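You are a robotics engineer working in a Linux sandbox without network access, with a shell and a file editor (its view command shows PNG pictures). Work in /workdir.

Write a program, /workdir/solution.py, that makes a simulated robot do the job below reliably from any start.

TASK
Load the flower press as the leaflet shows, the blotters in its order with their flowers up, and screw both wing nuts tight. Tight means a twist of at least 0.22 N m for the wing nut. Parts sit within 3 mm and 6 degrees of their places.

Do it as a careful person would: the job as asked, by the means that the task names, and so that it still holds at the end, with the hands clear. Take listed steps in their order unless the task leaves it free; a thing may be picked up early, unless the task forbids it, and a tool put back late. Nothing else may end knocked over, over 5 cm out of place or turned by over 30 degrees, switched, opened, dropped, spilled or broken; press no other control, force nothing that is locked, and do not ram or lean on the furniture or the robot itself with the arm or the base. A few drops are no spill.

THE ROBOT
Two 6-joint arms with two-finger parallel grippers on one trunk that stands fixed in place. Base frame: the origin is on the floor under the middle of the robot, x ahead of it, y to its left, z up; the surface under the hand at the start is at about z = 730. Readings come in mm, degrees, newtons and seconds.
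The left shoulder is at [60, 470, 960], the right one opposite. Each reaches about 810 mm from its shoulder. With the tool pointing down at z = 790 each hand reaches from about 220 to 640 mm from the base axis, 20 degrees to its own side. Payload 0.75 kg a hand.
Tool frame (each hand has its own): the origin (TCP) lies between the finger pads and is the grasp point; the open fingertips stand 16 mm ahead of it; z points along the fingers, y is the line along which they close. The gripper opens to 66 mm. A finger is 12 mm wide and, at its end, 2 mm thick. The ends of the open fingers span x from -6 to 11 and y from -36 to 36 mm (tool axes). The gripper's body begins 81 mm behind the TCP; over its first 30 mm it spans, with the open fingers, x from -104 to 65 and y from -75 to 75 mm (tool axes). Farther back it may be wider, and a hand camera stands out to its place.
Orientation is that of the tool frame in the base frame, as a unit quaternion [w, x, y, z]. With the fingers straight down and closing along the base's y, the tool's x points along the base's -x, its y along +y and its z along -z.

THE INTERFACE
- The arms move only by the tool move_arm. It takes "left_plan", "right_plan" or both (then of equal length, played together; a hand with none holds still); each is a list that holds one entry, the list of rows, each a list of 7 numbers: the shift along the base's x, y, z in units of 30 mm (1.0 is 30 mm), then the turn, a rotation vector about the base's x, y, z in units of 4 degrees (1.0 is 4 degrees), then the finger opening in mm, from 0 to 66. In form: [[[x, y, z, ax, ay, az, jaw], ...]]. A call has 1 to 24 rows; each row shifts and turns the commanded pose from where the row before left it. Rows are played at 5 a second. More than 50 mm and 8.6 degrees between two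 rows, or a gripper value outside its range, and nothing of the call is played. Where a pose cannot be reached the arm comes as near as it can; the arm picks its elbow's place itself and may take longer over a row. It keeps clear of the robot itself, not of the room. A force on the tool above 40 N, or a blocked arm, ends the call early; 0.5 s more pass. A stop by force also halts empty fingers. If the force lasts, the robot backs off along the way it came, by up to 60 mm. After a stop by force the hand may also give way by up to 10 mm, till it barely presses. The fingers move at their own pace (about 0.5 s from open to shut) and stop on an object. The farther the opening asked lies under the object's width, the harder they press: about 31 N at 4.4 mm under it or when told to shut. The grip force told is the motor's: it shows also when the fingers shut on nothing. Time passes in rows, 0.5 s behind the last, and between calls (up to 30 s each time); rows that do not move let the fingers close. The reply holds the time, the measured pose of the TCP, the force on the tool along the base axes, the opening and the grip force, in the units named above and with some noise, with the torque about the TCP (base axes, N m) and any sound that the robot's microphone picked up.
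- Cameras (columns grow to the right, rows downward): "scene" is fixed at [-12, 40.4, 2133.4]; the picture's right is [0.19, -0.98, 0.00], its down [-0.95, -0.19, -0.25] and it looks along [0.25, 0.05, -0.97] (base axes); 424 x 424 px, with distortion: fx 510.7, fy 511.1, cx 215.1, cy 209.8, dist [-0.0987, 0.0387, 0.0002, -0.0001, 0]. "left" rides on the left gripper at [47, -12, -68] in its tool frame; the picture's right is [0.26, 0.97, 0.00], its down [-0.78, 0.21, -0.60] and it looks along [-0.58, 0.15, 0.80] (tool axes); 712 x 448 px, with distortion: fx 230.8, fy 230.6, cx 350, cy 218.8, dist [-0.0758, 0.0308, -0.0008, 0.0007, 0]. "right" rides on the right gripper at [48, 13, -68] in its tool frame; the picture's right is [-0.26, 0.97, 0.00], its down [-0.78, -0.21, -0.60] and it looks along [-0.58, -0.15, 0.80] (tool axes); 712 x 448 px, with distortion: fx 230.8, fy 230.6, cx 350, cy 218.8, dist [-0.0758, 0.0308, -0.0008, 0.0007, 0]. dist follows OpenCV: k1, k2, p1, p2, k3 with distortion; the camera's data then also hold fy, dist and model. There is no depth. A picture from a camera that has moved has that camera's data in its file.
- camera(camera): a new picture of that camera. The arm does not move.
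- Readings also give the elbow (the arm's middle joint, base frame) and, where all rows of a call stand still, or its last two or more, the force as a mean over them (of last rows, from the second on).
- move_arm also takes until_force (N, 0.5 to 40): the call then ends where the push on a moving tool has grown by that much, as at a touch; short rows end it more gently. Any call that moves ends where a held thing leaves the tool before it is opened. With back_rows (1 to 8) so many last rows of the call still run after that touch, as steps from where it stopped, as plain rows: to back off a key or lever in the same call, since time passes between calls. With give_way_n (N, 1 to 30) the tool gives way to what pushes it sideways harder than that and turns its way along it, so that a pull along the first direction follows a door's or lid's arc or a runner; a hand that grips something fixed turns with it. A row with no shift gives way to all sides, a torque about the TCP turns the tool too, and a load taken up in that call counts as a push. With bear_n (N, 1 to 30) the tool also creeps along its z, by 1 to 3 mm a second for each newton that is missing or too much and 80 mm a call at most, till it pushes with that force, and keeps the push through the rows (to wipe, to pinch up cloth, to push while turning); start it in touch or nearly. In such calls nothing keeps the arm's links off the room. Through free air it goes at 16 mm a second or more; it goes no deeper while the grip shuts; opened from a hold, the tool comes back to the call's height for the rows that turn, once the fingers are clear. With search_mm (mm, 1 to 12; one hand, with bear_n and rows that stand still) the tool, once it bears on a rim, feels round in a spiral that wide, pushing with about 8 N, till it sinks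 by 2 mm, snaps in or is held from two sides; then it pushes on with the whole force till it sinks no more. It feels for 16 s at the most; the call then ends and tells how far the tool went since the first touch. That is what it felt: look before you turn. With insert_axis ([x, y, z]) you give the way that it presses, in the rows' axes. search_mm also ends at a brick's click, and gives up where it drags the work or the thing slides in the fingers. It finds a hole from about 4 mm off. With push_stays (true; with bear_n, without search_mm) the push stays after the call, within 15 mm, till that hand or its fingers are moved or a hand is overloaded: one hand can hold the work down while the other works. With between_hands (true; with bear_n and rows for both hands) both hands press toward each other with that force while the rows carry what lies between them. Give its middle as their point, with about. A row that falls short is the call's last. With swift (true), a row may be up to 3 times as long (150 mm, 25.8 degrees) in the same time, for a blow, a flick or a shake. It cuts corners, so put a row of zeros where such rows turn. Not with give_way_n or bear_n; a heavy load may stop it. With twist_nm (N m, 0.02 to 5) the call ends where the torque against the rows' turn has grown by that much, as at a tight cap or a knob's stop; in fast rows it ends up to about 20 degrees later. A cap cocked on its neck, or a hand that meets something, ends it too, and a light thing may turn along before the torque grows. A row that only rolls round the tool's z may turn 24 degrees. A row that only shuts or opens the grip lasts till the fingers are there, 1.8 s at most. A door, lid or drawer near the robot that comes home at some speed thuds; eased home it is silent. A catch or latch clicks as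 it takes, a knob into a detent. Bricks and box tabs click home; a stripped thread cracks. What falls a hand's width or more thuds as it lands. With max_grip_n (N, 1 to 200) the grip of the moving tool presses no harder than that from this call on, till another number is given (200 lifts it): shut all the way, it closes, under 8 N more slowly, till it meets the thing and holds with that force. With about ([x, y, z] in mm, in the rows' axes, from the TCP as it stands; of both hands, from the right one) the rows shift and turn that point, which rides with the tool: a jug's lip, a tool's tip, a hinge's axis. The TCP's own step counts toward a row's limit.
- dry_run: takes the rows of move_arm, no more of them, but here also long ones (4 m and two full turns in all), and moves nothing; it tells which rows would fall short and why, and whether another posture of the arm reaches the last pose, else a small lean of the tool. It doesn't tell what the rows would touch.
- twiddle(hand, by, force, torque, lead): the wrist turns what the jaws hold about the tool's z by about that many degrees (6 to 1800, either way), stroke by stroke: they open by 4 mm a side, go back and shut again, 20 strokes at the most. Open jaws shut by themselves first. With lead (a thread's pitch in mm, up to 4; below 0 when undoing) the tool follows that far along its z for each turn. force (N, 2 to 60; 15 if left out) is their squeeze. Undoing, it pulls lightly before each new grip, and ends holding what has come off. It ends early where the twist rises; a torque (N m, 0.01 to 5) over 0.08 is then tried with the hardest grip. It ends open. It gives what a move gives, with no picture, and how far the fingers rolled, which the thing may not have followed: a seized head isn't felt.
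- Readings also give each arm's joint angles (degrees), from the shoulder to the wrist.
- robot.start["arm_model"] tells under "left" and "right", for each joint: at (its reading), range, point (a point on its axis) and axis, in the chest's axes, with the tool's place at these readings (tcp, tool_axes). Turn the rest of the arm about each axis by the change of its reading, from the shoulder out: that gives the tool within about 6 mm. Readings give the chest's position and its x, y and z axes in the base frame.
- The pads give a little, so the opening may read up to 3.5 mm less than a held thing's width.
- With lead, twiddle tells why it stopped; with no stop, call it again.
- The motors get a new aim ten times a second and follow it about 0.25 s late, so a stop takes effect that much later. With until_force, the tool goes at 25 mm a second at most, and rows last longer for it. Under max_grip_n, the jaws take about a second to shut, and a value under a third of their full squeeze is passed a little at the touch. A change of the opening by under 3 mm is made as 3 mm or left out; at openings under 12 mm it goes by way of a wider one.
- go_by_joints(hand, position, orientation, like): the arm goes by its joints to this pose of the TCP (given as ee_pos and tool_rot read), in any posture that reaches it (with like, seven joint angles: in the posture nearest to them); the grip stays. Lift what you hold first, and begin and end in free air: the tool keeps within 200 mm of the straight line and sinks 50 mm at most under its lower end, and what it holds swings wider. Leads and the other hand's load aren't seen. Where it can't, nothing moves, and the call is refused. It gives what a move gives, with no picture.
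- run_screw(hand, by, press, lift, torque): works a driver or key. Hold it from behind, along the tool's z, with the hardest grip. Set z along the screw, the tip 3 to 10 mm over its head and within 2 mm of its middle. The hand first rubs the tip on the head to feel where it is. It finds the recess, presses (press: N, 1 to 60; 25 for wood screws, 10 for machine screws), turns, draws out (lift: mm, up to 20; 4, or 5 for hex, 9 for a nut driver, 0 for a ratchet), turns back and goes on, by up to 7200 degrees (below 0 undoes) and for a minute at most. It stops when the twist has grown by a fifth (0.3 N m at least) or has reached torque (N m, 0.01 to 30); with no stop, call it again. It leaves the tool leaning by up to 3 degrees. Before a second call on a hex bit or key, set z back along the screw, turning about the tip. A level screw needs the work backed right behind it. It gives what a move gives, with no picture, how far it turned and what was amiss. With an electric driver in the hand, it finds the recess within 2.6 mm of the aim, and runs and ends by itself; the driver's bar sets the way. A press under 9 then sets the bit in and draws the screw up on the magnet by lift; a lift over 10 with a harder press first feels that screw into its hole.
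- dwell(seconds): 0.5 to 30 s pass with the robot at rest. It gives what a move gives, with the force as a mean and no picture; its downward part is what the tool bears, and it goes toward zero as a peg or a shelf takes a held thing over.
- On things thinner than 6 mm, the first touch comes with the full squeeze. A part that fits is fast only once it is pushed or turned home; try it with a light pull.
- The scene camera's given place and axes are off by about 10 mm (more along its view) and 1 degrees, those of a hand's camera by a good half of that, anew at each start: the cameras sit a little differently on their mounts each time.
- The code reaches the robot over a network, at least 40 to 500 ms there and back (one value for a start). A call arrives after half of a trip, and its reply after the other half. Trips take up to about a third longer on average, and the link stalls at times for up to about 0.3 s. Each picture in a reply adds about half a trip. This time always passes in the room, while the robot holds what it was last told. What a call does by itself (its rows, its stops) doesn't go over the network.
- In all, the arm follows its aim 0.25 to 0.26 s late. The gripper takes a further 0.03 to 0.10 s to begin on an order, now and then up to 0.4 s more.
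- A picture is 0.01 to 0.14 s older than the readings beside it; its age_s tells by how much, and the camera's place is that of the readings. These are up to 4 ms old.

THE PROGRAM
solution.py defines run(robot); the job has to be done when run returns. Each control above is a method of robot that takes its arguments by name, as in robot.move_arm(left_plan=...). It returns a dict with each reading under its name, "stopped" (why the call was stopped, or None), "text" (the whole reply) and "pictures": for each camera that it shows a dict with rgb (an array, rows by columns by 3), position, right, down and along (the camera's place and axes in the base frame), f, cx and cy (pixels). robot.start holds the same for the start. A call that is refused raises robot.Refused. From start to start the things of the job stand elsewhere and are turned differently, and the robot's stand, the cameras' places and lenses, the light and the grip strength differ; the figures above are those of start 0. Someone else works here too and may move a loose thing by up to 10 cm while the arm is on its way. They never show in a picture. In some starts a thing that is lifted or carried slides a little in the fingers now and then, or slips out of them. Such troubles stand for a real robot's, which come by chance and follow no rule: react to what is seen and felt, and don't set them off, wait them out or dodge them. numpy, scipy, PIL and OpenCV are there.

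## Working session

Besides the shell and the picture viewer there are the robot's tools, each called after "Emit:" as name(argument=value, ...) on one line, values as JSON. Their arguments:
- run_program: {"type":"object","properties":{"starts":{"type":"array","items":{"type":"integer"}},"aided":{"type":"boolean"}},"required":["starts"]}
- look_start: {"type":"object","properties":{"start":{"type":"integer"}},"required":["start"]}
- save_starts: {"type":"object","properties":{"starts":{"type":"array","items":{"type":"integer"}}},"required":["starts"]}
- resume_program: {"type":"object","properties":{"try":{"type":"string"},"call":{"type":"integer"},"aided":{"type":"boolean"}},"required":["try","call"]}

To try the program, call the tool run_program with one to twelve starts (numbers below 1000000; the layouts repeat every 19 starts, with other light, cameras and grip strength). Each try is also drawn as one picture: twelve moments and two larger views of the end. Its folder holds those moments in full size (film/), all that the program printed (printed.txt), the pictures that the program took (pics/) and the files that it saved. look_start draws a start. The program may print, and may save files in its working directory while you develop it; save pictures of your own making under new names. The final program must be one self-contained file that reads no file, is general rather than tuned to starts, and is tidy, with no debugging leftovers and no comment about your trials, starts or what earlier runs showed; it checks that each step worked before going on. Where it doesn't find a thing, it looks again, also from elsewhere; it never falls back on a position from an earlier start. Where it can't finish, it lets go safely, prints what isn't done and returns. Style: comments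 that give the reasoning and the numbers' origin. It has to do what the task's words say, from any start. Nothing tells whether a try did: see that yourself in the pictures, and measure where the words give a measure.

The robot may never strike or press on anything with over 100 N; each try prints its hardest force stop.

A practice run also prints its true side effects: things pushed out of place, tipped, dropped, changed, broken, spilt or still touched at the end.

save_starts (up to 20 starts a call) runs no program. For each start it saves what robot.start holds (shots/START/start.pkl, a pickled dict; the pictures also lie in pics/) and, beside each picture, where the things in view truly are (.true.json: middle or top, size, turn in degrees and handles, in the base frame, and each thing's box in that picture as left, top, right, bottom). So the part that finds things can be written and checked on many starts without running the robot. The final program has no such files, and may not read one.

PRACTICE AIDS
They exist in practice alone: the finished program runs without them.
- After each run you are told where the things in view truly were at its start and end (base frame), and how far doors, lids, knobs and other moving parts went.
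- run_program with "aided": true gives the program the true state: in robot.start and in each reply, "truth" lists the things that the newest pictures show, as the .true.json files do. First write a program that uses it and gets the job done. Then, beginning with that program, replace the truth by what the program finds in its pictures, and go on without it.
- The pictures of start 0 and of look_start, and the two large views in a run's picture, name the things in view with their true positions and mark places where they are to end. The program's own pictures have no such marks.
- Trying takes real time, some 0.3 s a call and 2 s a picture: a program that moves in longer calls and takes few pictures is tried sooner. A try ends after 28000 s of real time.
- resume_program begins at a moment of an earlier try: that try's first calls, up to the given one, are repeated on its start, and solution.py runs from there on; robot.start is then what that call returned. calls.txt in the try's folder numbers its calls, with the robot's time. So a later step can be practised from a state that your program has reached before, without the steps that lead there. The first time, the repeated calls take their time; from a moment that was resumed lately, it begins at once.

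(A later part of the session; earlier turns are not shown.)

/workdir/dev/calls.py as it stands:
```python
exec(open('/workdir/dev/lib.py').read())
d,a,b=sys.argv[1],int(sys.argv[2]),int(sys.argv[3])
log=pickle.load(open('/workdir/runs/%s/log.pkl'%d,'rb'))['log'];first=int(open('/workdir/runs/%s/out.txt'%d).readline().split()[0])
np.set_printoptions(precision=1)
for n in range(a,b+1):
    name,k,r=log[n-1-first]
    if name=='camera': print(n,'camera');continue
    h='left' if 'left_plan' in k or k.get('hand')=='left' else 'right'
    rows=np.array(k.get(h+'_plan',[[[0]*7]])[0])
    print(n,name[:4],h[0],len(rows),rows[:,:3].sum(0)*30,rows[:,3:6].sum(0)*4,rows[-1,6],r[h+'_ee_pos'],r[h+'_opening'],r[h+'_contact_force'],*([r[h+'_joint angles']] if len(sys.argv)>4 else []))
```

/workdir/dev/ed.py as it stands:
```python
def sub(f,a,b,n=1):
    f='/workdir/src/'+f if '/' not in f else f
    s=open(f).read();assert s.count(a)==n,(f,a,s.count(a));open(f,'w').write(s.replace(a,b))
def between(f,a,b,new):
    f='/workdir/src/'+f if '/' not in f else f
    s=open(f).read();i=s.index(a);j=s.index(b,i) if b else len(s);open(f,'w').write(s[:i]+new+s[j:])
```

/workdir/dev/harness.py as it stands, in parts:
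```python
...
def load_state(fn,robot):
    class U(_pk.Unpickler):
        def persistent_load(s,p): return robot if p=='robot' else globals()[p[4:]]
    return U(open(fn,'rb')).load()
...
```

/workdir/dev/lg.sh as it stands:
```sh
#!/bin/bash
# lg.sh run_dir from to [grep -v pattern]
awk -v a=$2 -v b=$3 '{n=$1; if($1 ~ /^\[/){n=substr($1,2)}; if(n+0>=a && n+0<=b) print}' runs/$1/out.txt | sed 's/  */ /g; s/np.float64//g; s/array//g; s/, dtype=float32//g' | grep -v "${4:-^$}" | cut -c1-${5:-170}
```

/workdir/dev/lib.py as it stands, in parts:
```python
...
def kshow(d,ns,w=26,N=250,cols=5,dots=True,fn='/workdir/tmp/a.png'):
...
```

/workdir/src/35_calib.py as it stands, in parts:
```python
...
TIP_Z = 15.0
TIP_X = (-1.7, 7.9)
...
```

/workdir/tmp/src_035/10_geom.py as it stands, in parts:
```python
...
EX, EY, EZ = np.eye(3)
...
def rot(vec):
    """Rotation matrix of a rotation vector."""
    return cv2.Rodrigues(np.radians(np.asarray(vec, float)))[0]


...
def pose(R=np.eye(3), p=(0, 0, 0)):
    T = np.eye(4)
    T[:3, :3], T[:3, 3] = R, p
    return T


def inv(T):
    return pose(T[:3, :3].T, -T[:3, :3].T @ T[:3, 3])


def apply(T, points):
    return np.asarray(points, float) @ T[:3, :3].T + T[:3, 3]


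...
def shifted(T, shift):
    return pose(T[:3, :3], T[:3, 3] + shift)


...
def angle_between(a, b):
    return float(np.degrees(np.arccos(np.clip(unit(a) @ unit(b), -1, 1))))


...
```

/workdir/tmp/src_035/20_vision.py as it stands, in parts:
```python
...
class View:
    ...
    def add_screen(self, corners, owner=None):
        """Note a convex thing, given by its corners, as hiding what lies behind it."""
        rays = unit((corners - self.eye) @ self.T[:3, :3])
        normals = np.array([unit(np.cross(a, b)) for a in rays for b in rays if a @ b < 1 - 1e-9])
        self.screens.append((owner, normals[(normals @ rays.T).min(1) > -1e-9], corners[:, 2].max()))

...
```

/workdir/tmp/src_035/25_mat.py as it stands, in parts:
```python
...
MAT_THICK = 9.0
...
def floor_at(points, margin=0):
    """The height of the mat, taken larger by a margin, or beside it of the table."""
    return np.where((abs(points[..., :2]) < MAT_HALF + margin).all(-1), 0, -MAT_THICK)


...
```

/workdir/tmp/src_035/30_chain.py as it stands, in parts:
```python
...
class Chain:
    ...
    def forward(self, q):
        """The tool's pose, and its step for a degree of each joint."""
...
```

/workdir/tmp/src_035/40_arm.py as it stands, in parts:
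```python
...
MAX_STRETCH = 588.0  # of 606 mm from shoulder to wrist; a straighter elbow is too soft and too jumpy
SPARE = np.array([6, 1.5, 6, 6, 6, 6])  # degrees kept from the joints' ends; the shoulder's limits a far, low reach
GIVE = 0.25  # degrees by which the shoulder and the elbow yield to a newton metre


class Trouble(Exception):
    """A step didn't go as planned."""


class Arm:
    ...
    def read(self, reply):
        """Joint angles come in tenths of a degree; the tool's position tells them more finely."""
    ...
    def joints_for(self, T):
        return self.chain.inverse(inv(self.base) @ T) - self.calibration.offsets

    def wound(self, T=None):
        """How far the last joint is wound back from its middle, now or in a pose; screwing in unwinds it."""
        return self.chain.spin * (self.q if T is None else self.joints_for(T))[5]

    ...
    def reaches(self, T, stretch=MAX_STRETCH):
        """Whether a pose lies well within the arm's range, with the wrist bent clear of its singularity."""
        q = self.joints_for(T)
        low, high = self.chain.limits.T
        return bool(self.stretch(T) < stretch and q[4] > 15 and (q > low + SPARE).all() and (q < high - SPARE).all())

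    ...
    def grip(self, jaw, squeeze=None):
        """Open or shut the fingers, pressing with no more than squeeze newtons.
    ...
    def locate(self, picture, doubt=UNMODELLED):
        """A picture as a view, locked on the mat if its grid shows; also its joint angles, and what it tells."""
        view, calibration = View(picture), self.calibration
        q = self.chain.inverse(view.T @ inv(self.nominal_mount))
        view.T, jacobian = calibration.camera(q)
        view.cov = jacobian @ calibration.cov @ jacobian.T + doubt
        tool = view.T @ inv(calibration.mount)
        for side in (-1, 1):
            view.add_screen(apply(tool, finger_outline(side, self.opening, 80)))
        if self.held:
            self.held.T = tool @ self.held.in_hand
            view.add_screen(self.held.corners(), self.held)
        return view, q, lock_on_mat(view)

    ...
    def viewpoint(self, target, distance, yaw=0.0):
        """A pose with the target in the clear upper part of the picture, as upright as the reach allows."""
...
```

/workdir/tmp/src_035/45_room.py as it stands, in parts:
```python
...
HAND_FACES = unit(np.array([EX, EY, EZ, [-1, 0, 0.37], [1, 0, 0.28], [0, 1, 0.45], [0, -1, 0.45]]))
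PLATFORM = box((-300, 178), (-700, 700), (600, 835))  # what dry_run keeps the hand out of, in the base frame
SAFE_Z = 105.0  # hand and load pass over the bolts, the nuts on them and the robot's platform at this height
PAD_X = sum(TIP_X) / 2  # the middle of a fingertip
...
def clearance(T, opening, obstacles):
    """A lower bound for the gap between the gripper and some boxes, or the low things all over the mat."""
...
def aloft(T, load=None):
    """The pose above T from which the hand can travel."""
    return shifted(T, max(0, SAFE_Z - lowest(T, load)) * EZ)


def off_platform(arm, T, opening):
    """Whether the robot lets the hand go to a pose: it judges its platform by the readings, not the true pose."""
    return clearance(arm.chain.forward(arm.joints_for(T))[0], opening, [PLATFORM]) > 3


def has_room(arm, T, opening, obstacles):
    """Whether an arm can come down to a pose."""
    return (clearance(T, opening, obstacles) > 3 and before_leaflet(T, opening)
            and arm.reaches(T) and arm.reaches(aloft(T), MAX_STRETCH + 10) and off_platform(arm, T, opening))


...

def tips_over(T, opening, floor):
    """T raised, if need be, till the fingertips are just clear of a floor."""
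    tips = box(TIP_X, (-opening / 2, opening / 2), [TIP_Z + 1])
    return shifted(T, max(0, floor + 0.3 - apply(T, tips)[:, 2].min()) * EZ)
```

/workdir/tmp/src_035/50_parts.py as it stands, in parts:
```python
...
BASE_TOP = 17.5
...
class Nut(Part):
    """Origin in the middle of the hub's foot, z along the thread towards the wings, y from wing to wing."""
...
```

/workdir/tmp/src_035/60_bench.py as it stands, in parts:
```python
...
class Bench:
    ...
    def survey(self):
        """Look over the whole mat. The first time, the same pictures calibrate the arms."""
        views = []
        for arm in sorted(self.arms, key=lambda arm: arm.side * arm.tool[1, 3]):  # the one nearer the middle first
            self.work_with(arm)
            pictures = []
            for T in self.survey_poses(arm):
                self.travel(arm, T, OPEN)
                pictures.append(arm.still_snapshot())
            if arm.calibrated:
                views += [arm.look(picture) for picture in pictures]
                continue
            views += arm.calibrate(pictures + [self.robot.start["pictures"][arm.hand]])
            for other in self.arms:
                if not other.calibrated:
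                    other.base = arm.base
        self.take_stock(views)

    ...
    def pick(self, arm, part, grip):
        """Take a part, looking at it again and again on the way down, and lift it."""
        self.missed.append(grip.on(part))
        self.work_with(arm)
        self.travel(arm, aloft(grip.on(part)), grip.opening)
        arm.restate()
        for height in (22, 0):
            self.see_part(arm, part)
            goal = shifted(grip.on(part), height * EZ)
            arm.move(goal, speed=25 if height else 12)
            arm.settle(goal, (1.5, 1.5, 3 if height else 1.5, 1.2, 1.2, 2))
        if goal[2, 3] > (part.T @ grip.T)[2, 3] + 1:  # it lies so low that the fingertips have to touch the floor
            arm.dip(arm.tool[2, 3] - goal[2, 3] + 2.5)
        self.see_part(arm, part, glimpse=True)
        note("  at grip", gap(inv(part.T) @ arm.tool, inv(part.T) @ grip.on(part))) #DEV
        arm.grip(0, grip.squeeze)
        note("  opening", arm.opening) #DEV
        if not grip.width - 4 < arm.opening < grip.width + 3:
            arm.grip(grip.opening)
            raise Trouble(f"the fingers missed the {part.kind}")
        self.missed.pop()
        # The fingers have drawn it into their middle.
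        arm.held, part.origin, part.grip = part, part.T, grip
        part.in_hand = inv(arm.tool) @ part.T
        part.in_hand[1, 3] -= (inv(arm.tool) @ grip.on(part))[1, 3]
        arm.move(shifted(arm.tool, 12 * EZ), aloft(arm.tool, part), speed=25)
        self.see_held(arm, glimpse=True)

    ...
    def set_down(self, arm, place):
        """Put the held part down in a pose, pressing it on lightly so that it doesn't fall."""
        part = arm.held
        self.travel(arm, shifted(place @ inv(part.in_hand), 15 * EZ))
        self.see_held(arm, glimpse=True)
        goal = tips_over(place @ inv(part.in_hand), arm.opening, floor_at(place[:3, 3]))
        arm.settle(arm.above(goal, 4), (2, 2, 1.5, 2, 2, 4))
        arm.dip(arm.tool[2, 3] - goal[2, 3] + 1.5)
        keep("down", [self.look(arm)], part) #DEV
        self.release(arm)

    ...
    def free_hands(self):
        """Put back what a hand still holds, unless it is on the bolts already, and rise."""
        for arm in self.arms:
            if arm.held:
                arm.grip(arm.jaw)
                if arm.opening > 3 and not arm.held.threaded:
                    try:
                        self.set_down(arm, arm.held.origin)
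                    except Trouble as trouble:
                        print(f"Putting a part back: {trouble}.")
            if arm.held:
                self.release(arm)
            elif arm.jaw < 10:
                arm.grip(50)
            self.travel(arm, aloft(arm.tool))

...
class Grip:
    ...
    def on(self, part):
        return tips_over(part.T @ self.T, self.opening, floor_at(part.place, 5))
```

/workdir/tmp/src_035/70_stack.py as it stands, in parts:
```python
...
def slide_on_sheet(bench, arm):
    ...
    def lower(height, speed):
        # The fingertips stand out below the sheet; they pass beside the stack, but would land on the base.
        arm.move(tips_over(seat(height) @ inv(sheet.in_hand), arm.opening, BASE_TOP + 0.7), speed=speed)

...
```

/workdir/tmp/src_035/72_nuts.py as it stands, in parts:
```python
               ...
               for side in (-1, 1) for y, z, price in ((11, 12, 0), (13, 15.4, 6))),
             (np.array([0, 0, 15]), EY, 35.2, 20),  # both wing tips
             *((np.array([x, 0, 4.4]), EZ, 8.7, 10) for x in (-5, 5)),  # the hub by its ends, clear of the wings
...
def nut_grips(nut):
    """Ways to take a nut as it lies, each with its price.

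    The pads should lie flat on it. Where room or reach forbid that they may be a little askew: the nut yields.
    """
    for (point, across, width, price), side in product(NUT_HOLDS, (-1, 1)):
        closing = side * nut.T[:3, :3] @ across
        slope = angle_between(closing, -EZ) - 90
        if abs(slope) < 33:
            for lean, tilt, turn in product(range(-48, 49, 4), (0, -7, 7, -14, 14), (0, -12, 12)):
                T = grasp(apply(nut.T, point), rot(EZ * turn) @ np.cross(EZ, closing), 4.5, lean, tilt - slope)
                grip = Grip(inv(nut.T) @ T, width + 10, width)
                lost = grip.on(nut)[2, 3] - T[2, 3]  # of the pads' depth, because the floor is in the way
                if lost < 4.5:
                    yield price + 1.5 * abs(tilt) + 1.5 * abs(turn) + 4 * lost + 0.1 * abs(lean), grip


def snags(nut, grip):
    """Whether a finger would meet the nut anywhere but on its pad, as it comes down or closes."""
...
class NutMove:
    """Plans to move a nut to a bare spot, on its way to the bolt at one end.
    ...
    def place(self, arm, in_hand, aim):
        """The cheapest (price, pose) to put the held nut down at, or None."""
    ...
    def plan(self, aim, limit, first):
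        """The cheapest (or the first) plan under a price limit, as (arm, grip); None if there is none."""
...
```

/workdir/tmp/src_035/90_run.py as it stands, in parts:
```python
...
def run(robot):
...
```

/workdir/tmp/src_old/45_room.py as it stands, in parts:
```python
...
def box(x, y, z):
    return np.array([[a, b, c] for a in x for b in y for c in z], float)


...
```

View /workdir/tmp/a.png

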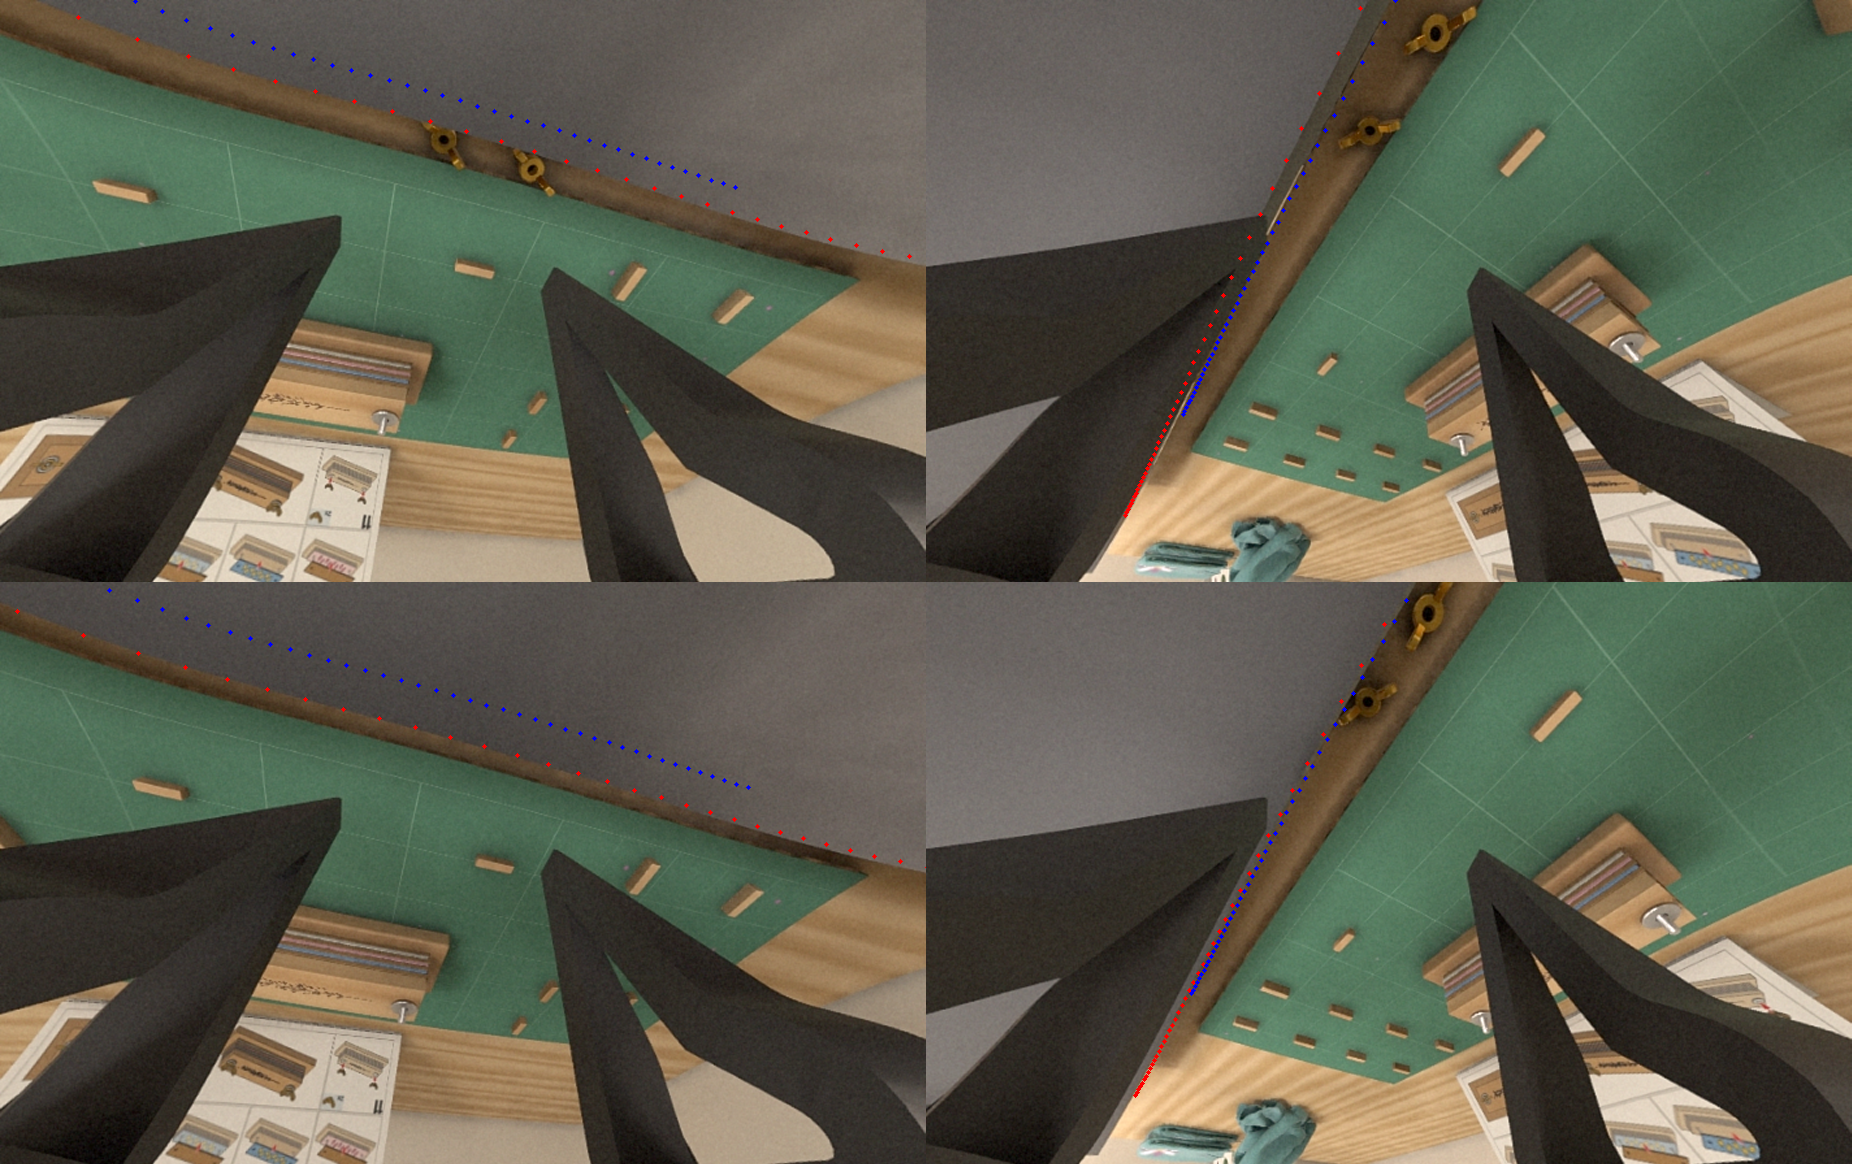

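```bash
cd /workdir; python3 - <<'EOF'
exec(open('/workdir/dev/ed.py').read())
between('45_room.py','def tips_over(',None,'''def tips_over(T, openings, floor=-MAT_THICK):
    """T raised, if need be, till the fingers' ends, at these openings, are just clear of mat, table and a floor.

    Beside the mat, a finger may meet its rim above the tip; so the last 12 mm are checked.
    """
    ends = apply(T, [[x + flare * back, side * (opening / 2 + 0.45 * back), TIP_Z + 1 - back]
                     for (x, flare), side, opening, back
                     in product(zip(TIP_X, (-0.35, 0.25)), (-1, 1), openings, (0, 4, 8, 12))])
    return shifted(T, max(0, (np.maximum(floor_at(ends, 3), floor) + 0.3 - ends[:, 2]).max()) * EZ)


''')
sub('60_bench.py','tips_over(place @ inv(part.in_hand), arm.opening, floor_at(place[:3, 3]))','tips_over(place @ inv(part.in_hand), [arm.opening])')
sub('60_bench.py','tips_over(part.T @ self.T, self.opening, floor_at(part.place, 5))','tips_over(part.T @ self.T, (self.opening, self.width))')
sub('70_stack.py','arm.opening, BASE_TOP + 0.7)','[arm.opening], BASE_TOP + 0.7)')
sub('60_bench.py','if not grip.width - 4 < arm.opening < grip.width + 3:','if not max(grip.width - 4, 1) < arm.opening < grip.width + 3:')
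sub('60_bench.py','if arm.opening > 3 and not','if arm.opening > 1 and not')
sub('40_arm.py','''        if self.held:
            self.held.T = tool @ self.held.in_hand
            view.add_screen''','''        view.add_screen(apply(calibration.base, PLATFORM[1::2]))  # its top
        if self.held:
            self.held.T = tool @ self.held.in_hand
            view.add_screen''')
sub('45_room.py','''PLATFORM = box((-300, 178), (-700, 700), (600, 835))  # what dry_run keeps the hand out of, in the base frame
''','')
sub('40_arm.py','''

class Trouble(''','''PLATFORM = box((-300, 178), (-700, 700), (600, 835))  # the robot's own, as dry_run tells it, in the base frame


class Trouble(''')
sub('40_arm.py','newton metre\nPLATFORM','newton metre\nPLATFORM')
sub('72_nuts.py','''             (np.array([0, 0, 15]), EY, 35.2, 20),''','''             *((np.array([0, side * 13, 14]), EX, 3.6, 0) for side in (-1, 1)),  # or by its faces
             (np.array([0, 0, 15]), EY, 35.2, 20),''')
sub('72_nuts.py','''        if abs(slope) < 33:
''','''        if abs(slope) < 33:
            price += max(abs(slope) - 20, 0)  # the lower finger then has little room
''')
sub('72_nuts.py','''    views = []
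    for distance, yaw in ((165, 0), (150, -70 * arm.side)):
        T = arm.viewpoint(place, distance, yaw)
''','''    views = []
    # Near the robot's platform the camera has to be on the far side, or the platform's edge hides the place.
    yaws = (0, -70) if apply(inv(arm.base), place)[0] > PLATFORM[:, 0].max() + 55 else (-115, -185)
    for distance, yaw in zip((165, 150), yaws):
        T = arm.viewpoint(place, distance, yaw * arm.side)
''')
EOF
sed -n 1,12p src/40_arm.py; cat dev/nutcheck.py | head -40
cat > tmp/gap.py <<'EOF'
exec(open('/workdir/dev/lib.py').read())
b=load_state('/workdir/runs/035_start124/s12.pkl',None)
b.overview.elbow_room=b.overview.elbow_room.astype(np.float32)
b.nut_places=[]
for x in (-178,-184,-190,-194):
  for y in (70,):
    for yaw in range(0,180,20):
        nut=Nut(pose(rot(EZ*yaw),[x,y,-9]))
        t=time.time();m=NutMove(b,nut,1)
        for aim,limit in [("stand",45),("stand",80),("shift",120)]:
            p=m.plan(aim,limit,first=aim!="stand")
            if p: break
        if p:
            arm,g=p;T=g.on(nut)
            print(x,y,yaw,aim,arm.hand,'%.0f'%m.dbg,g.width,'lean %.0f lost %.1f'%(angle_between(T[:3,2],-EZ),T[2,3]-(nut.T@g.T)[2,3]),snags(nut,g),'%.1fs'%(time.time()-t),flush=True)
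        else: print(x,y,yaw,None,'%.1fs'%(time.time()-t),flush=True)
for a in b.arms:
    for y in (-200,-100,0,70,130,250):
        P=np.array([-185,y,-2.])
        print(a.hand,y,[None if T is None else (apply(inv(a.base),(aloft(T)@a.calibration.mount)[:3,3]).round(),a.reaches(aloft(T),MAX_STRETCH+10),round(a.wound(T))) for T in (a.viewpoint(P,d,yaw*a.side) for d,yaw in ((165,-115),(150,-185)))])
EOF
timeout 570 python3 tmp/gap.py
```

```text
# ---------------------------------------------------------------- moving an arm

OPEN = 66.0
MAX_STRETCH = 588.0  # of 606 mm from shoulder to wrist; a straighter elbow is too soft and too jumpy
SPARE = np.array([6, 1.5, 6, 6, 6, 6])  # degrees kept from the joints' ends; the shoulder's limits a far, low reach
GIVE = 0.25  # degrees by which the shoulder and the elbow yield to a newton metre
PLATFORM = box((-300, 178), (-700, 700), (600, 835))  # the robot's own, as dry_run tells it, in the base frame


class Trouble(Exception):
    """A step didn't go as planned."""

exec(open('/workdir/dev/lib.py').read())
for d in sorted(os.listdir('runs')):
    if d[:3] < sys.argv[1] or not os.path.exists('runs/%s/kept.pkl'%d): continue
    for e in kept(d):
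        if e[1]!='nut': continue
        vs,bs=revive(d,e)
        if not bs: continue
        t0=time.time();n=recognise_nut(vs,apply(bs[0].T,NUT_MIDDLE)+[3,3,0]);o=bs[0]
        if n is None: print(d,e[0],'NONE',o.place);continue
        dz=angle_between(n.T[:3,2],o.T[:3,2]);dy=min(angle_between(s*n.T[:3,1],o.T[:3,1]) for s in (1,-1))
        if dz>5 or dy>5 or norm(n.place-o.place)>1.5 or n.share<.7: print(d,e[0],o.place,n.place,o.T[2,:3],n.T[2,:3],'%.2f %.1fs'%(n.share,time.time()-t0))
-178 70 0 stand left 22 35.2 lean 16 lost 0.0 False 5.2s
-178 70 20 stand left 29 35.2 lean 20 lost 1.1 False 8.7s
-178 70 40 stand left 30 3.6 lean 33 lost 3.3 False 11.0s
-178 70 60 stand left 7 3.6 lean 44 lost 0.0 False 4.0s
-178 70 80 stand left 6 3.6 lean 28 lost 0.0 False 4.9s
-178 70 100 stand left 4 3.6 lean 24 lost 0.0 False 4.6s
-178 70 120 stand left 13 3.6 lean 20 lost 2.1 False 5.6s
-178 70 140 stand left 22 3.6 lean 14 lost 2.5 False 8.7s
-178 70 160 stand right 30 35.2 lean 28 lost 1.4 False 15.1s
-184 70 0 stand left 24 35.2 lean 20 lost 0.0 False 14.7s
-184 70 20 stand left 28 35.2 lean 28 lost 0.0 False 15.8s
-184 70 40 stand left 35 3.6 lean 18 lost 3.1 False 22.6s
-184 70 60 stand right 14 3.6 lean 28 lost 2.4 False 8.8s
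-184 70 80 stand left 10 3.6 lean 16 lost 1.9 False 5.8s
-184 70 100 stand left 6 3.6 lean 8 lost 1.4 False 5.4s
-184 70 120 stand left 13 3.6 lean 20 lost 2.1 False 8.3s
-184 70 140 stand left 35 3.6 lean 32 lost 2.5 False 26.4s
-184 70 160 stand left 28 35.2 lean 28 lost 0.0 False 17.3s
-190 70 0 stand left 26 35.2 lean 24 lost 0.0 False 20.1s
-190 70 20 stand right 31 9.5 lean 33 lost 0.0 False 24.7s
-190 70 40 stand right 27 3.6 lean 44 lost 0.0 False 16.6s
-190 70 60 stand right 5 3.6 lean 36 lost 0.0 False 6.9s
-190 70 80 stand left 4 3.6 lean 20 lost 0.0 False 7.2s
-190 70 100 stand left 4 3.6 lean 20 lost 0.0 False 7.2s
-190 70 120 stand left 6 3.6 lean 28 lost 0.0 False 7.2s
-190 70 140 stand left 25 3.6 lean 44 lost 0.0 False 20.9s
-190 70 160 stand left 37 9.5 lean 33 lost 0.0 False 34.0s
-194 70 0 stand left 62 9.5 lean 41 lost 0.0 True 103.4s
-194 70 20 stand left 33 9.5 lean 31 lost 0.0 False 23.7s
-194 70 40 stand left 33 9.5 lean 31 lost 0.0 False 26.1s
-194 70 60 stand right 5 3.6 lean 36 lost 0.0 False 5.3s
-194 70 80 stand left 6 3.6 lean 24 lost 0.0 False 6.4s
-194 70 100 stand left 3 3.6 lean 16 lost 0.0 False 5.1s
-194 70 120 stand left 7 3.6 lean 32 lost 0.0 False 6.3s
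-194 70 140 stand left 37 9.5 lean 33 lost 0.1 False 27.9s
```

```bash
cd /workdir; python3 - <<'EOF'
exec(open('/workdir/dev/ed.py').read())
between('45_room.py','def off_platform(','def has_room(','''def off_platform(arm, T, opening):
    """Whether the hand clears the platform, both truly and by the readings, which the robot itself goes by."""
    poses = inv(arm.calibration.base) @ T, arm.chain.forward(arm.joints_for(T))[0]
    return all(clearance(in_base, opening, [PLATFORM]) > 3 for in_base in poses)


''')
EOF
cat > tmp/gap2.py <<'EOF'
exec(open('/workdir/dev/lib.py').read())
import cProfile,pstats
b=load_state('/workdir/runs/035_start124/s12.pkl',None)
b.overview.elbow_room=b.overview.elbow_room.astype(np.float32)
b.nut_places=[]
for a in b.arms:
    for y in (-200,-100,0,70,130,250):
        P=np.array([-185,y,-2.])
        print(a.hand,y,[None if T is None else (apply(inv(a.base),(aloft(T)@a.calibration.mount)[:3,3]).round(),a.reaches(aloft(T),MAX_STRETCH+10),round(a.wound(T))) for T in (a.viewpoint(P,d,yaw*a.side) for d,yaw in ((165,-115),(150,-185)))])
nut=Nut(pose(rot(EZ*160),[-184,70,-9]))
cProfile.run('m=NutMove(b,nut,1);p=m.plan("stand",45,first=False)','/tmp/prof')
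pstats.Stats('/tmp/prof').sort_stats('cumtime').print_stats(22)
EOF
timeout 570 python3 tmp/gap2.py | cut -c1-160
```

```text
left -200 [(array([198., -86., 913.]), True, -41), (array([ 214., -122.,  934.]), True, -108)]
left -100 [(array([208., -32., 925.]), True, -43), (array([226., -75., 925.]), True, -111)]
left 0 [(array([211.,  59., 926.]), True, -46), (array([227.,  25., 926.]), True, -114)]
left 70 [(array([211., 129., 926.]), True, -49), (array([227.,  95., 926.]), True, -116)]
left 130 [(array([212., 189., 926.]), True, -52), (array([228., 155., 926.]), True, -119)]
left 250 [(array([213., 309., 927.]), True, -63), (array([229., 275., 926.]), True, -130)]
right -200 [(array([ 206., -202.,  935.]), True, 51), (array([ 223., -168.,  935.]), True, 117)]
right -100 [(array([ 207., -102.,  935.]), True, 45), (array([224., -68., 935.]), True, 113)]
right 0 [(array([207.,  -2., 935.]), True, 42), (array([224.,  32., 935.]), True, 110)]
right 70 [(array([202.,  44., 931.]), True, 40), (array([221.,  87., 938.]), True, 108)]
right 130 [(array([197.,  73., 922.]), True, 39), (array([215., 117., 942.]), True, 107)]
right 250 [(array([190., 144., 895.]), True, 38), (array([206., 172., 931.]), True, 101)]
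Sat Dec 26 12:28:05 2026    /tmp/prof

         6447502 function calls in 21.339 seconds

   Ordered by: cumulative time
   List reduced from 174 to 22 due to restriction <22>

   ncalls  tottime  percall  cumtime  percall filename:lineno(function)
        1    0.000    0.000   21.345   21.345 {built-in method builtins.exec}
        1    0.000    0.000   21.345   21.345 <string>:1(<module>)
        1    0.081    0.081   16.064   16.064 /workdir/src/72_nuts.py:113(plan)
     1068    0.021    0.000   11.042    0.010 /workdir/src/45_room.py:53(has_room)
     2535    0.033    0.000    7.745    0.003 /workdir/src/40_arm.py:59(joints_for)
     2535    0.649    0.000    7.648    0.003 /workdir/src/30_chain.py:40(inverse)
     1744    0.061    0.000    5.634    0.003 /workdir/src/40_arm.py:69(reaches)
        1    0.028    0.028    5.281    5.281 /workdir/src/72_nuts.py:64(__init__)
     4731    0.210    0.000    5.217    0.001 /workdir/src/72_nuts.py:21(nut_grips)
    70182    0.302    0.000    4.089    0.000 /workdir/src/10_geom.py:14(rot)
      779    0.019    0.000    3.812    0.005 /workdir/src/45_room.py:47(off_platform)
    70182    3.732    0.000    3.732    0.000 {Rodrigues}
     3314    0.696    0.000    3.045    0.001 /workdir/src/30_chain.py:25(forward)
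     7504    0.370    0.000    2.617    0.000 /workdir/src/45_room.py:59(grasp)
     1495    0.251    0.000    2.429    0.002 /workdir/src/72_nuts.py:75(rests)
    15210    0.368    0.000    2.296    0.000 /workdir/src/30_chain.py:3(turn_between)
    15344    0.078    0.000    2.048    0.000 /workdir/src/60_bench.py:295(on)
    15344    0.617    0.000    1.970    0.000 /workdir/src/45_room.py:69(tips_over)
     1494    0.240    0.000    1.948    0.001 /workdir/src/72_nuts.py:39(snags)
```

```bash
cd /workdir; dev/lg.sh 035_start120 725 850 'stock\|brass' 150 | head -70; cat > tmp/k1.py <<'EOF'
exec(open('/workdir/dev/lib.py').read())
kshow('035_start120',{745,781,817},w=34,N=400,cols=3,fn='/workdir/tmp/a1.png')
kshow('035_start120',{745,781,817},w=34,N=400,cols=3,dots=False,fn='/workdir/tmp/a2.png')
cv2.imwrite('/workdir/tmp/a.png',np.vstack([cv2.imread('/workdir/tmp/a%d.png'%k) for k in (1,2)]))
EOF
python3 tmp/k1.py
```

```text
727 stroke 180 False 0.08 [-2.7, 2.1, 4.8] tips 6.0
729 press [15.08 1.91] 0.5 40 40 True
729 on bolt [-0.08 0.49 1.74] 170 0.89
 [733 move_arm] stopped in row 7 (left hand): the torque grew by the amount asked; the commanded pose is now the measured one
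733 stroke 72 True -0.14 [-1.0, 1.0, 1.8] tips 5.6
736 press [14.43 1.68] 0.2 70 70 True
736 on bolt [-0.42 -0.16 1.51] 97 0.91
737 ===== 15 screw_down (-1, False) t=1134
741 press [15.29 1.38] 0.2 53 53 True
741 on bolt [-0.59 2.13 -0.98] 74 0.69
743 press [15.3 1.37] 0.2 55 55 True
743 on bolt [-0.54 1.29 -0.16] 72 0.48
745 press [15.32 1.43] 0.2 44 45 True
745 on bolt [-0.57 1.12 0.04] 70 0.38
745 TROUBLE the wing nut isn't on its bolt
777 press [15.27 1.39] 0.2 53 54 True
777 on bolt [-0.78 1.76 0.44] 74 0.75
779 press [15.24 1.38] 0.2 54 54 True
779 on bolt [-0.21 0.5 0.82] 69 0.47
781 press [15.23 1.48] 0.2 42 42 True
781 on bolt [0.2 0.57 1.06] 71 0.33
781 TROUBLE the wing nut isn't on its bolt
813 press [15.31 1.43] 0.1 52 52 True
813 on bolt [-0.46 1.43 1.55] 74 0.75
815 press [15.27 1.42] 0.2 53 53 True
815 on bolt [-0.61 1.52 1.73] 74 0.75
817 press [15.28 1.42] 0.2 46 47 True
817 on bolt [-0.88 0.97 2.22] 78 0.39
817 TROUBLE the wing nut isn't on its bolt
849 press [15.31 1.4 ] 0.2 58 58 True
849 on bolt [-0.48 1.08 2.69] 74 0.82
```

View /workdir/tmp/a.png

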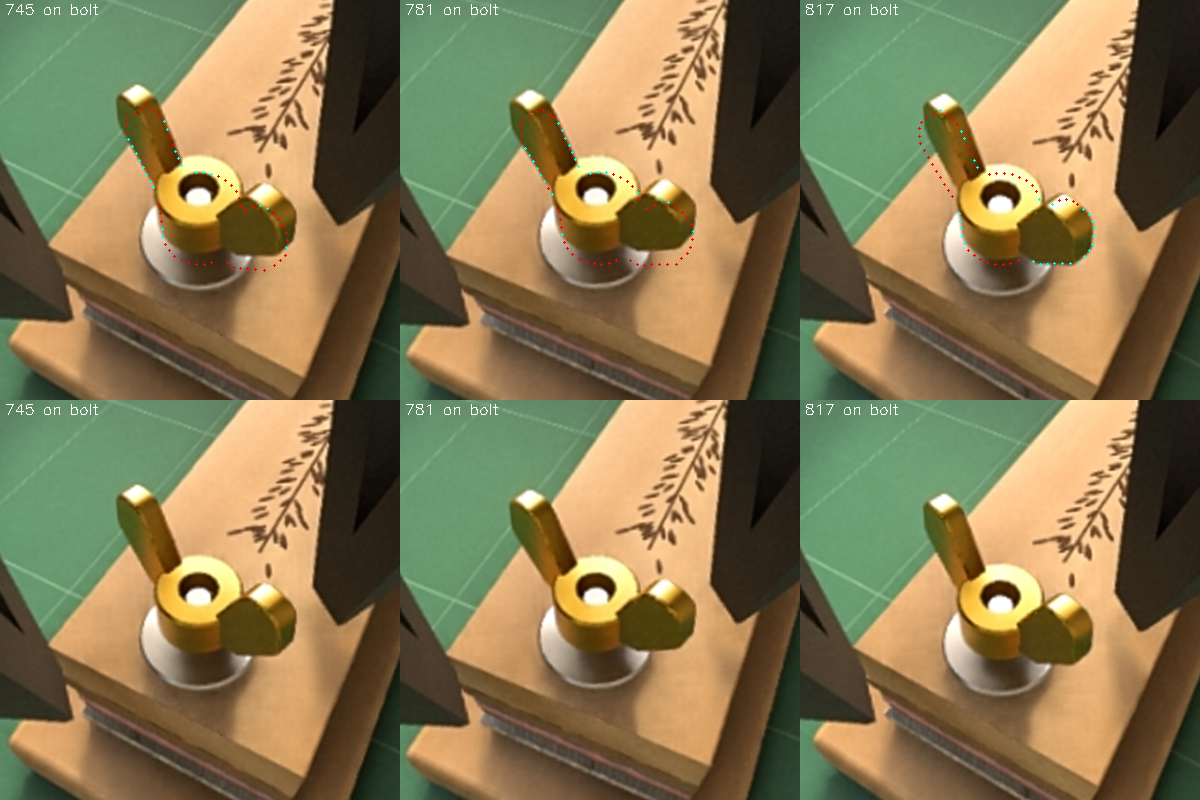

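```bash
cd /workdir; dev/lg.sh 035_start120 560 660 'stock\|brass' 150 | tail -42; grep -H started runs/03[0-5]*/out.txt | sed 's/  */ /g; s/runs.//; s/.out.txt//' | awk '{printf "%s ; ", $0} END{print ""}' | sed 's/ started//g'; for r in 035_start127:568 035_start132:520; do n=${r#*:}; dev/lg.sh ${r%:*} $((n-12)) $((n+42)) 'stock\|fallen' 150; done
```

```text
565 nut? [-174. 305. -2.] (([-189.29, 299.16, -1.72]), ([ 0.95, 0.31, -0.01]), '0.67')
565 move nut stand left 16 9.5 lean 32
568 part [-189.25 298.94 -1.71] [0.95 0.31] 18 33 True
571 part [-189.25 299.42 -1.86] [0.95 0.31] 49 51 True
581 part [-189.82 299.02 -1.85] [0.95 0.31] 44 56 True
581 at grip [ 4.55 0.97 -1.35 0.47 -1.05 0.95]
582 opening 8.9
584 held [ -0.59 2.29 4.4 -6.55 -14.72 -1.64] 0.78 3 50 True
584 to 4 [-35. 145. 0.] [0. 0. 1.] [ 29.09 29.92 127.85 114.2 28.27 166.81]
589 held [-1.65 -0.2 0.33 -0.13 -1.79 0.29] 0.84 1 24 True
606 nut? [-35. 145. 9.] (([-37.78, 148.45, 0. ]), ([0., 0., 1.]), '0.82')
609 part [-37.69 148.5 0.01] [0. 0.] 57 60 True
612 part [-37.63 148.57 0.05] [-0. 0.] 66 67 True
615 part [-37.67 148.66 0.25] [-0.01 0. ] 69 69 True
615 at grip [ 2.59 0.67 0.5 0.19 -0.4 -0.01]
616 opening 34.7
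618 held [ 0.98 0.24 -0.63 -1.42 0.45 0.59] 0.97 1 53 True
621 held [-0.05 0.86 -0.52 -2.9 0.59 0.91] 0.97 1 52 True
621 press [17.38 -3.11] -1.3 28 28 True
623 held [ 0.01 0.09 -0.07 -0.91 0.03 -0.02] 0.95 1 54 True
628 held [ 0.12 0.01 -0.26 -0.37 -0.17 -0.22] 0.95 1 54 True
630 hover [ 1.5 -1.05 4.56]
632 held [ 0.04 -0.01 -0.03 -0.23 0.15 -0.26] 0.93 1 53 True
632 down [-0.39 -0.17 -2.42]
635 held [ 1.34 -1.42 -0.73 5.63 4.28 -2.19] 0.92 2 51 True
635 pushed [-4.63 1.4 -4.51]
638 held [-1.41 1.49 -5.17 -4.58 -6.83 -0.26] 0.76 3 51 True
638 started [-4.42 3.25 -4.07]
641 ===== 14 screw_down (1, False) t=978
645 press [14.01 0.87] 0.2 25 26 True
645 on bolt [-0.3 -0.77 7.08] 157 0.98
647 press [14.01 0.96] 0.2 23 23 True
647 on bolt [-0.18 -0.87 6.88] 157 0.88
649 press [14.02 1.09] 0.3 22 22 True
649 on bolt [-0.29 -0.92 6.58] 157 0.89
655 stroke 179 False 0.06 [-0.8, 0.8, 3.6] tips 10.0
657 press [14.88 0.67] 0.3 44 44 True
657 on bolt [0.22 0.48 6.61] -22 0.96
030_start45:537 [-0.42 0.18 -6.07] ; 030_start45:607 [-0.41 -0.1 -6.78] ; 030_start46:468 [-0.23 -0.23 -6.37] ; 030_start46:579 [-0.82 0.68 -6.1 ] ; 030_start50:748 [-0.57 -0.14 -5.92] ; 030_start59:529 [-0.65 -1.52 -6.08] ; 030_start59:678 [-0.61 -0.29 -6.35] ; 030_start68:528 [-0.67 0.29 -6.29] ; 030_start68:661 [-0.61 0.69 -4.91] ; 030_start72:688 [-2.54 1.56 -6.15] ; 030_start72:858 [-0.8 1.23 -6.3 ] ; 033_start100:467 [-1.43 -1.3 -5.61] ; 033_start100:561 [-2.55 1.32 -6.24] ; 033_start102:625 [-1.34 -0.69 -6.03] ; 033_start102:686 [-1.89 0.91 -7.12] ; 033_start103:511 [-3.52 -2.9 -6.18] ; 033_start103:607 [-0.36 0.44 -6.18] ; 033_start106:557 [-1.62 1.2 -6.46] ; 033_start106:643 [-1.15 1.5 -6.35] ; 033_start88:505 [ 0.42 0.03 -5.83] ; 033_start88:566 [-0.67 0.06 -5.89] ; 033_start97:526 [-3.48 -2.69 -6.65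] ; 034_start104:811 [-1.09 -0.69 -5.69] ; 034_start104:882 [-0.83 -0.19 -6.34] ; 035_start120:556 [ -7.75 -5.51 -12.86] ; 035_start120:638 [-4.42 3.25 -4.07] ; 035_start127:554 [-0.82 1.21 -5.9 ] ; 035_start127:669 [-1.33 -1.31 -6.35] ; 035_start128:409 [-1.26 0.61 -6.46] ; 035_start128:535 [-1.43 -1.22 -6.09] ; 035_start132:506 [-0.02 0.69 -6.53] ; 035_start132:629 [-0.64 0.7 -6.28] ; 
557 ===== 13 start_nut (2,) t=843
562 nut? [-176. 85. -2.] (([-185.33, 83.45, 2.75]), ([ 1. , 0.05, -0.01]), '0.80')
562 move nut stand left 18 9.5 lean 44
566 part [-183.06 82.39 2.73] [1. 0.05] 10 14 True
568 part [-184.23 82.84 2.72] [1. 0.05] 25 59 True
568 TROUBLE the wing nut isn't where it was
596 brass [8.28 2.81 2.79 2.17 1.26]
601 nut? [-177. 84. -2.] (([-185.27, 82.78, 1.72]), ([1. , 0.04, 0.03]), '0.85')
601 move nut stand left 17 9.5 lean 36
604 part [-184.82 81.85 1.72] [1. 0.04] 36 40 True
606 part [-184.45 81.96 1.65] [1. 0.04] 38 53 True
509 ===== 13 start_nut (2,) t=862
514 nut? [-177. 67. -2.] (([-185.34, 65.61, -1.27]), ([ 0.92, -0.38, 0.05]), '0.74')
514 move nut stand left 16 9.5 lean 39
517 part [-184.63 64.95 -1.24] [ 0.93 -0.37] 45 57 True
520 part [-184.61 64.95 -1.3 ] [ 0.92 -0.38] 16 51 True
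520 TROUBLE the wing nut isn't where it was
548 brass [7.95 2.11 1.81 1.09 1.08]
553 nut? [-179. 65. -2.] (([-185.28, 65.53, -1.11]), ([ 0.91, -0.4 , 0.08]), '0.77')
553 move nut stand left 18 9.5 lean 27
556 part [-185.02 66.11 -1.1 ] [ 0.91 -0.4 ] 48 57 True
559 part [-184.97 65.32 -1.23] [ 0.91 -0.4 ] 45 60 True
```

```bash
cd /workdir; dev/lg.sh 035_start120 520 560 'stock\|brass' 150; python3 dev/calls.py 035_start120 546 559; cat > tmp/k1.py <<'EOF'
exec(open('/workdir/dev/lib.py').read())
kshow('035_start120',{550,553,556,635,638},w=40,N=300,cols=5,fn='/workdir/tmp/a1.png')
kshow('035_start127',{562,566,568,606},w=40,N=300,cols=5,fn='/workdir/tmp/a2.png')
kshow('035_start132',{514,517,520,559},w=40,N=300,cols=5,fn='/workdir/tmp/a3.png')
cv2.imwrite('/workdir/tmp/a.png',np.vstack([cv2.imread('/workdir/tmp/a%d.png'%k) for k in (1,2,3)]))
EOF
python3 tmp/k1.py
```

```text
520 part [-70.07 -98.88 -0.02] [ 0. -0.] 59 62 True
522 part [-70.19 -98.92 0.09] [0. 0.] 63 65 True
522 at grip [ 0.8 -0.25 -1.05 -0.09 -0.18 0.03]
523 opening 34.7
525 held [ 0.65 0.15 0.1 -0.43 0.48 0.16] 0.95 1 50 True
528 held [ 0.01 -0.07 0.05 -0.46 0.68 -0.12] 0.93 1 50 True
528 press [19.17 -0.23] 0.3 54 56 True
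530 held [ 0.07 0.17 -0.16 -0.43 -0.34 -0.05] 0.93 1 50 True
536 held [ 0.12 0.06 -0.23 -0.11 -0.16 -0.16] 0.93 1 50 True
548 hover [-0.08 0.65 4.09]
550 held [ 0.63 0. 0.01 0.13 2.19 -0.14] 0.97 1 50 True
550 down [ 0.22 -0.25 -4.46]
553 held [-0.72 -1.02 -3.98 3.49 -0.72 -1.46] 0.94 2 47 True
553 pushed [-0.35 -0.1 -4.77]
556 held [-4.04 -0.89 0.17 0.19 1.98 -0.05] 0.54 3 46 True
556 started [ -7.75 -5.51 -12.86]
559 ===== 13 start_nut (2,) t=822
546 move r 1 [ 0.  -0.   0.1] [ 0. -0. -0.] 0.0 [451.3, -41.3, 833.0] 34.7 [2.2, 3.8, -2.1]
547 move r 1 [ 0.1 -0.1  0. ] [-0. -0.  0.] 0.0 [450.8, -41.8, 832.4] 34.7 [7.8, 9.0, -1.0]
548 move r 1 [-0.  -0.1 -0. ] [ 0.1 -0.1 -0. ] 0.0 [450.8, -41.8, 832.5] 34.7 [7.5, 9.1, -1.3]
549 move r 5 [ -4.6  -3.  -25.8] [-2.   1.9  0.1] 0.0 [450.0, -42.3, 823.8] 34.8 [-3.6, -4.6, 0.7]
550 camera
551 move r 2 [-1.  -1.9 -7.1] [-0.5  0.8  0. ] 0.0 [450.0, -42.3, 823.7] 34.8 [-4.3, -4.4, 6.1]
552 move r 6 [0. 0. 0.] [ -1.3   0.4 -80. ] 0.0 [449.9, -43.9, 819.3] 32.9 [-0.6, -0.8, 4.2]
553 camera
554 move r 2 [-0.7 -1.7 -4.9] [-0.5  0.6  0.3] 0.0 [449.9, -43.8, 818.4] 32.6 [-5.0, -5.7, 6.3]
555 move r 15 [0. 0. 0.] [  -6.4   -1.  -239.7] 0.0 [445.8, -43.8, 810.8] 31.0 [-5.5, -3.7, -1.0]
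556 camera
557 move r 3 [0.1 4.5 8.1] [ 0.6 -0.3  1.2] 50.0 [446.3, -43.2, 813.9] 50.0 [-3.3, -3.2, -0.7]
558 move r 5 [ 3.   2.2 41.4] [ 1.1 -1.1 -0.5] 50.0 [447.8, -41.1, 841.3] 50.0 [0.5, 0.3, -3.0]
559 move r 2 [-1.3  1.3 21.8] [ 0.2 -0.2  0.1] 50.0 [449.0, -40.0, 863.6] 50.0 [-0.2, 0.5, -1.9]
```

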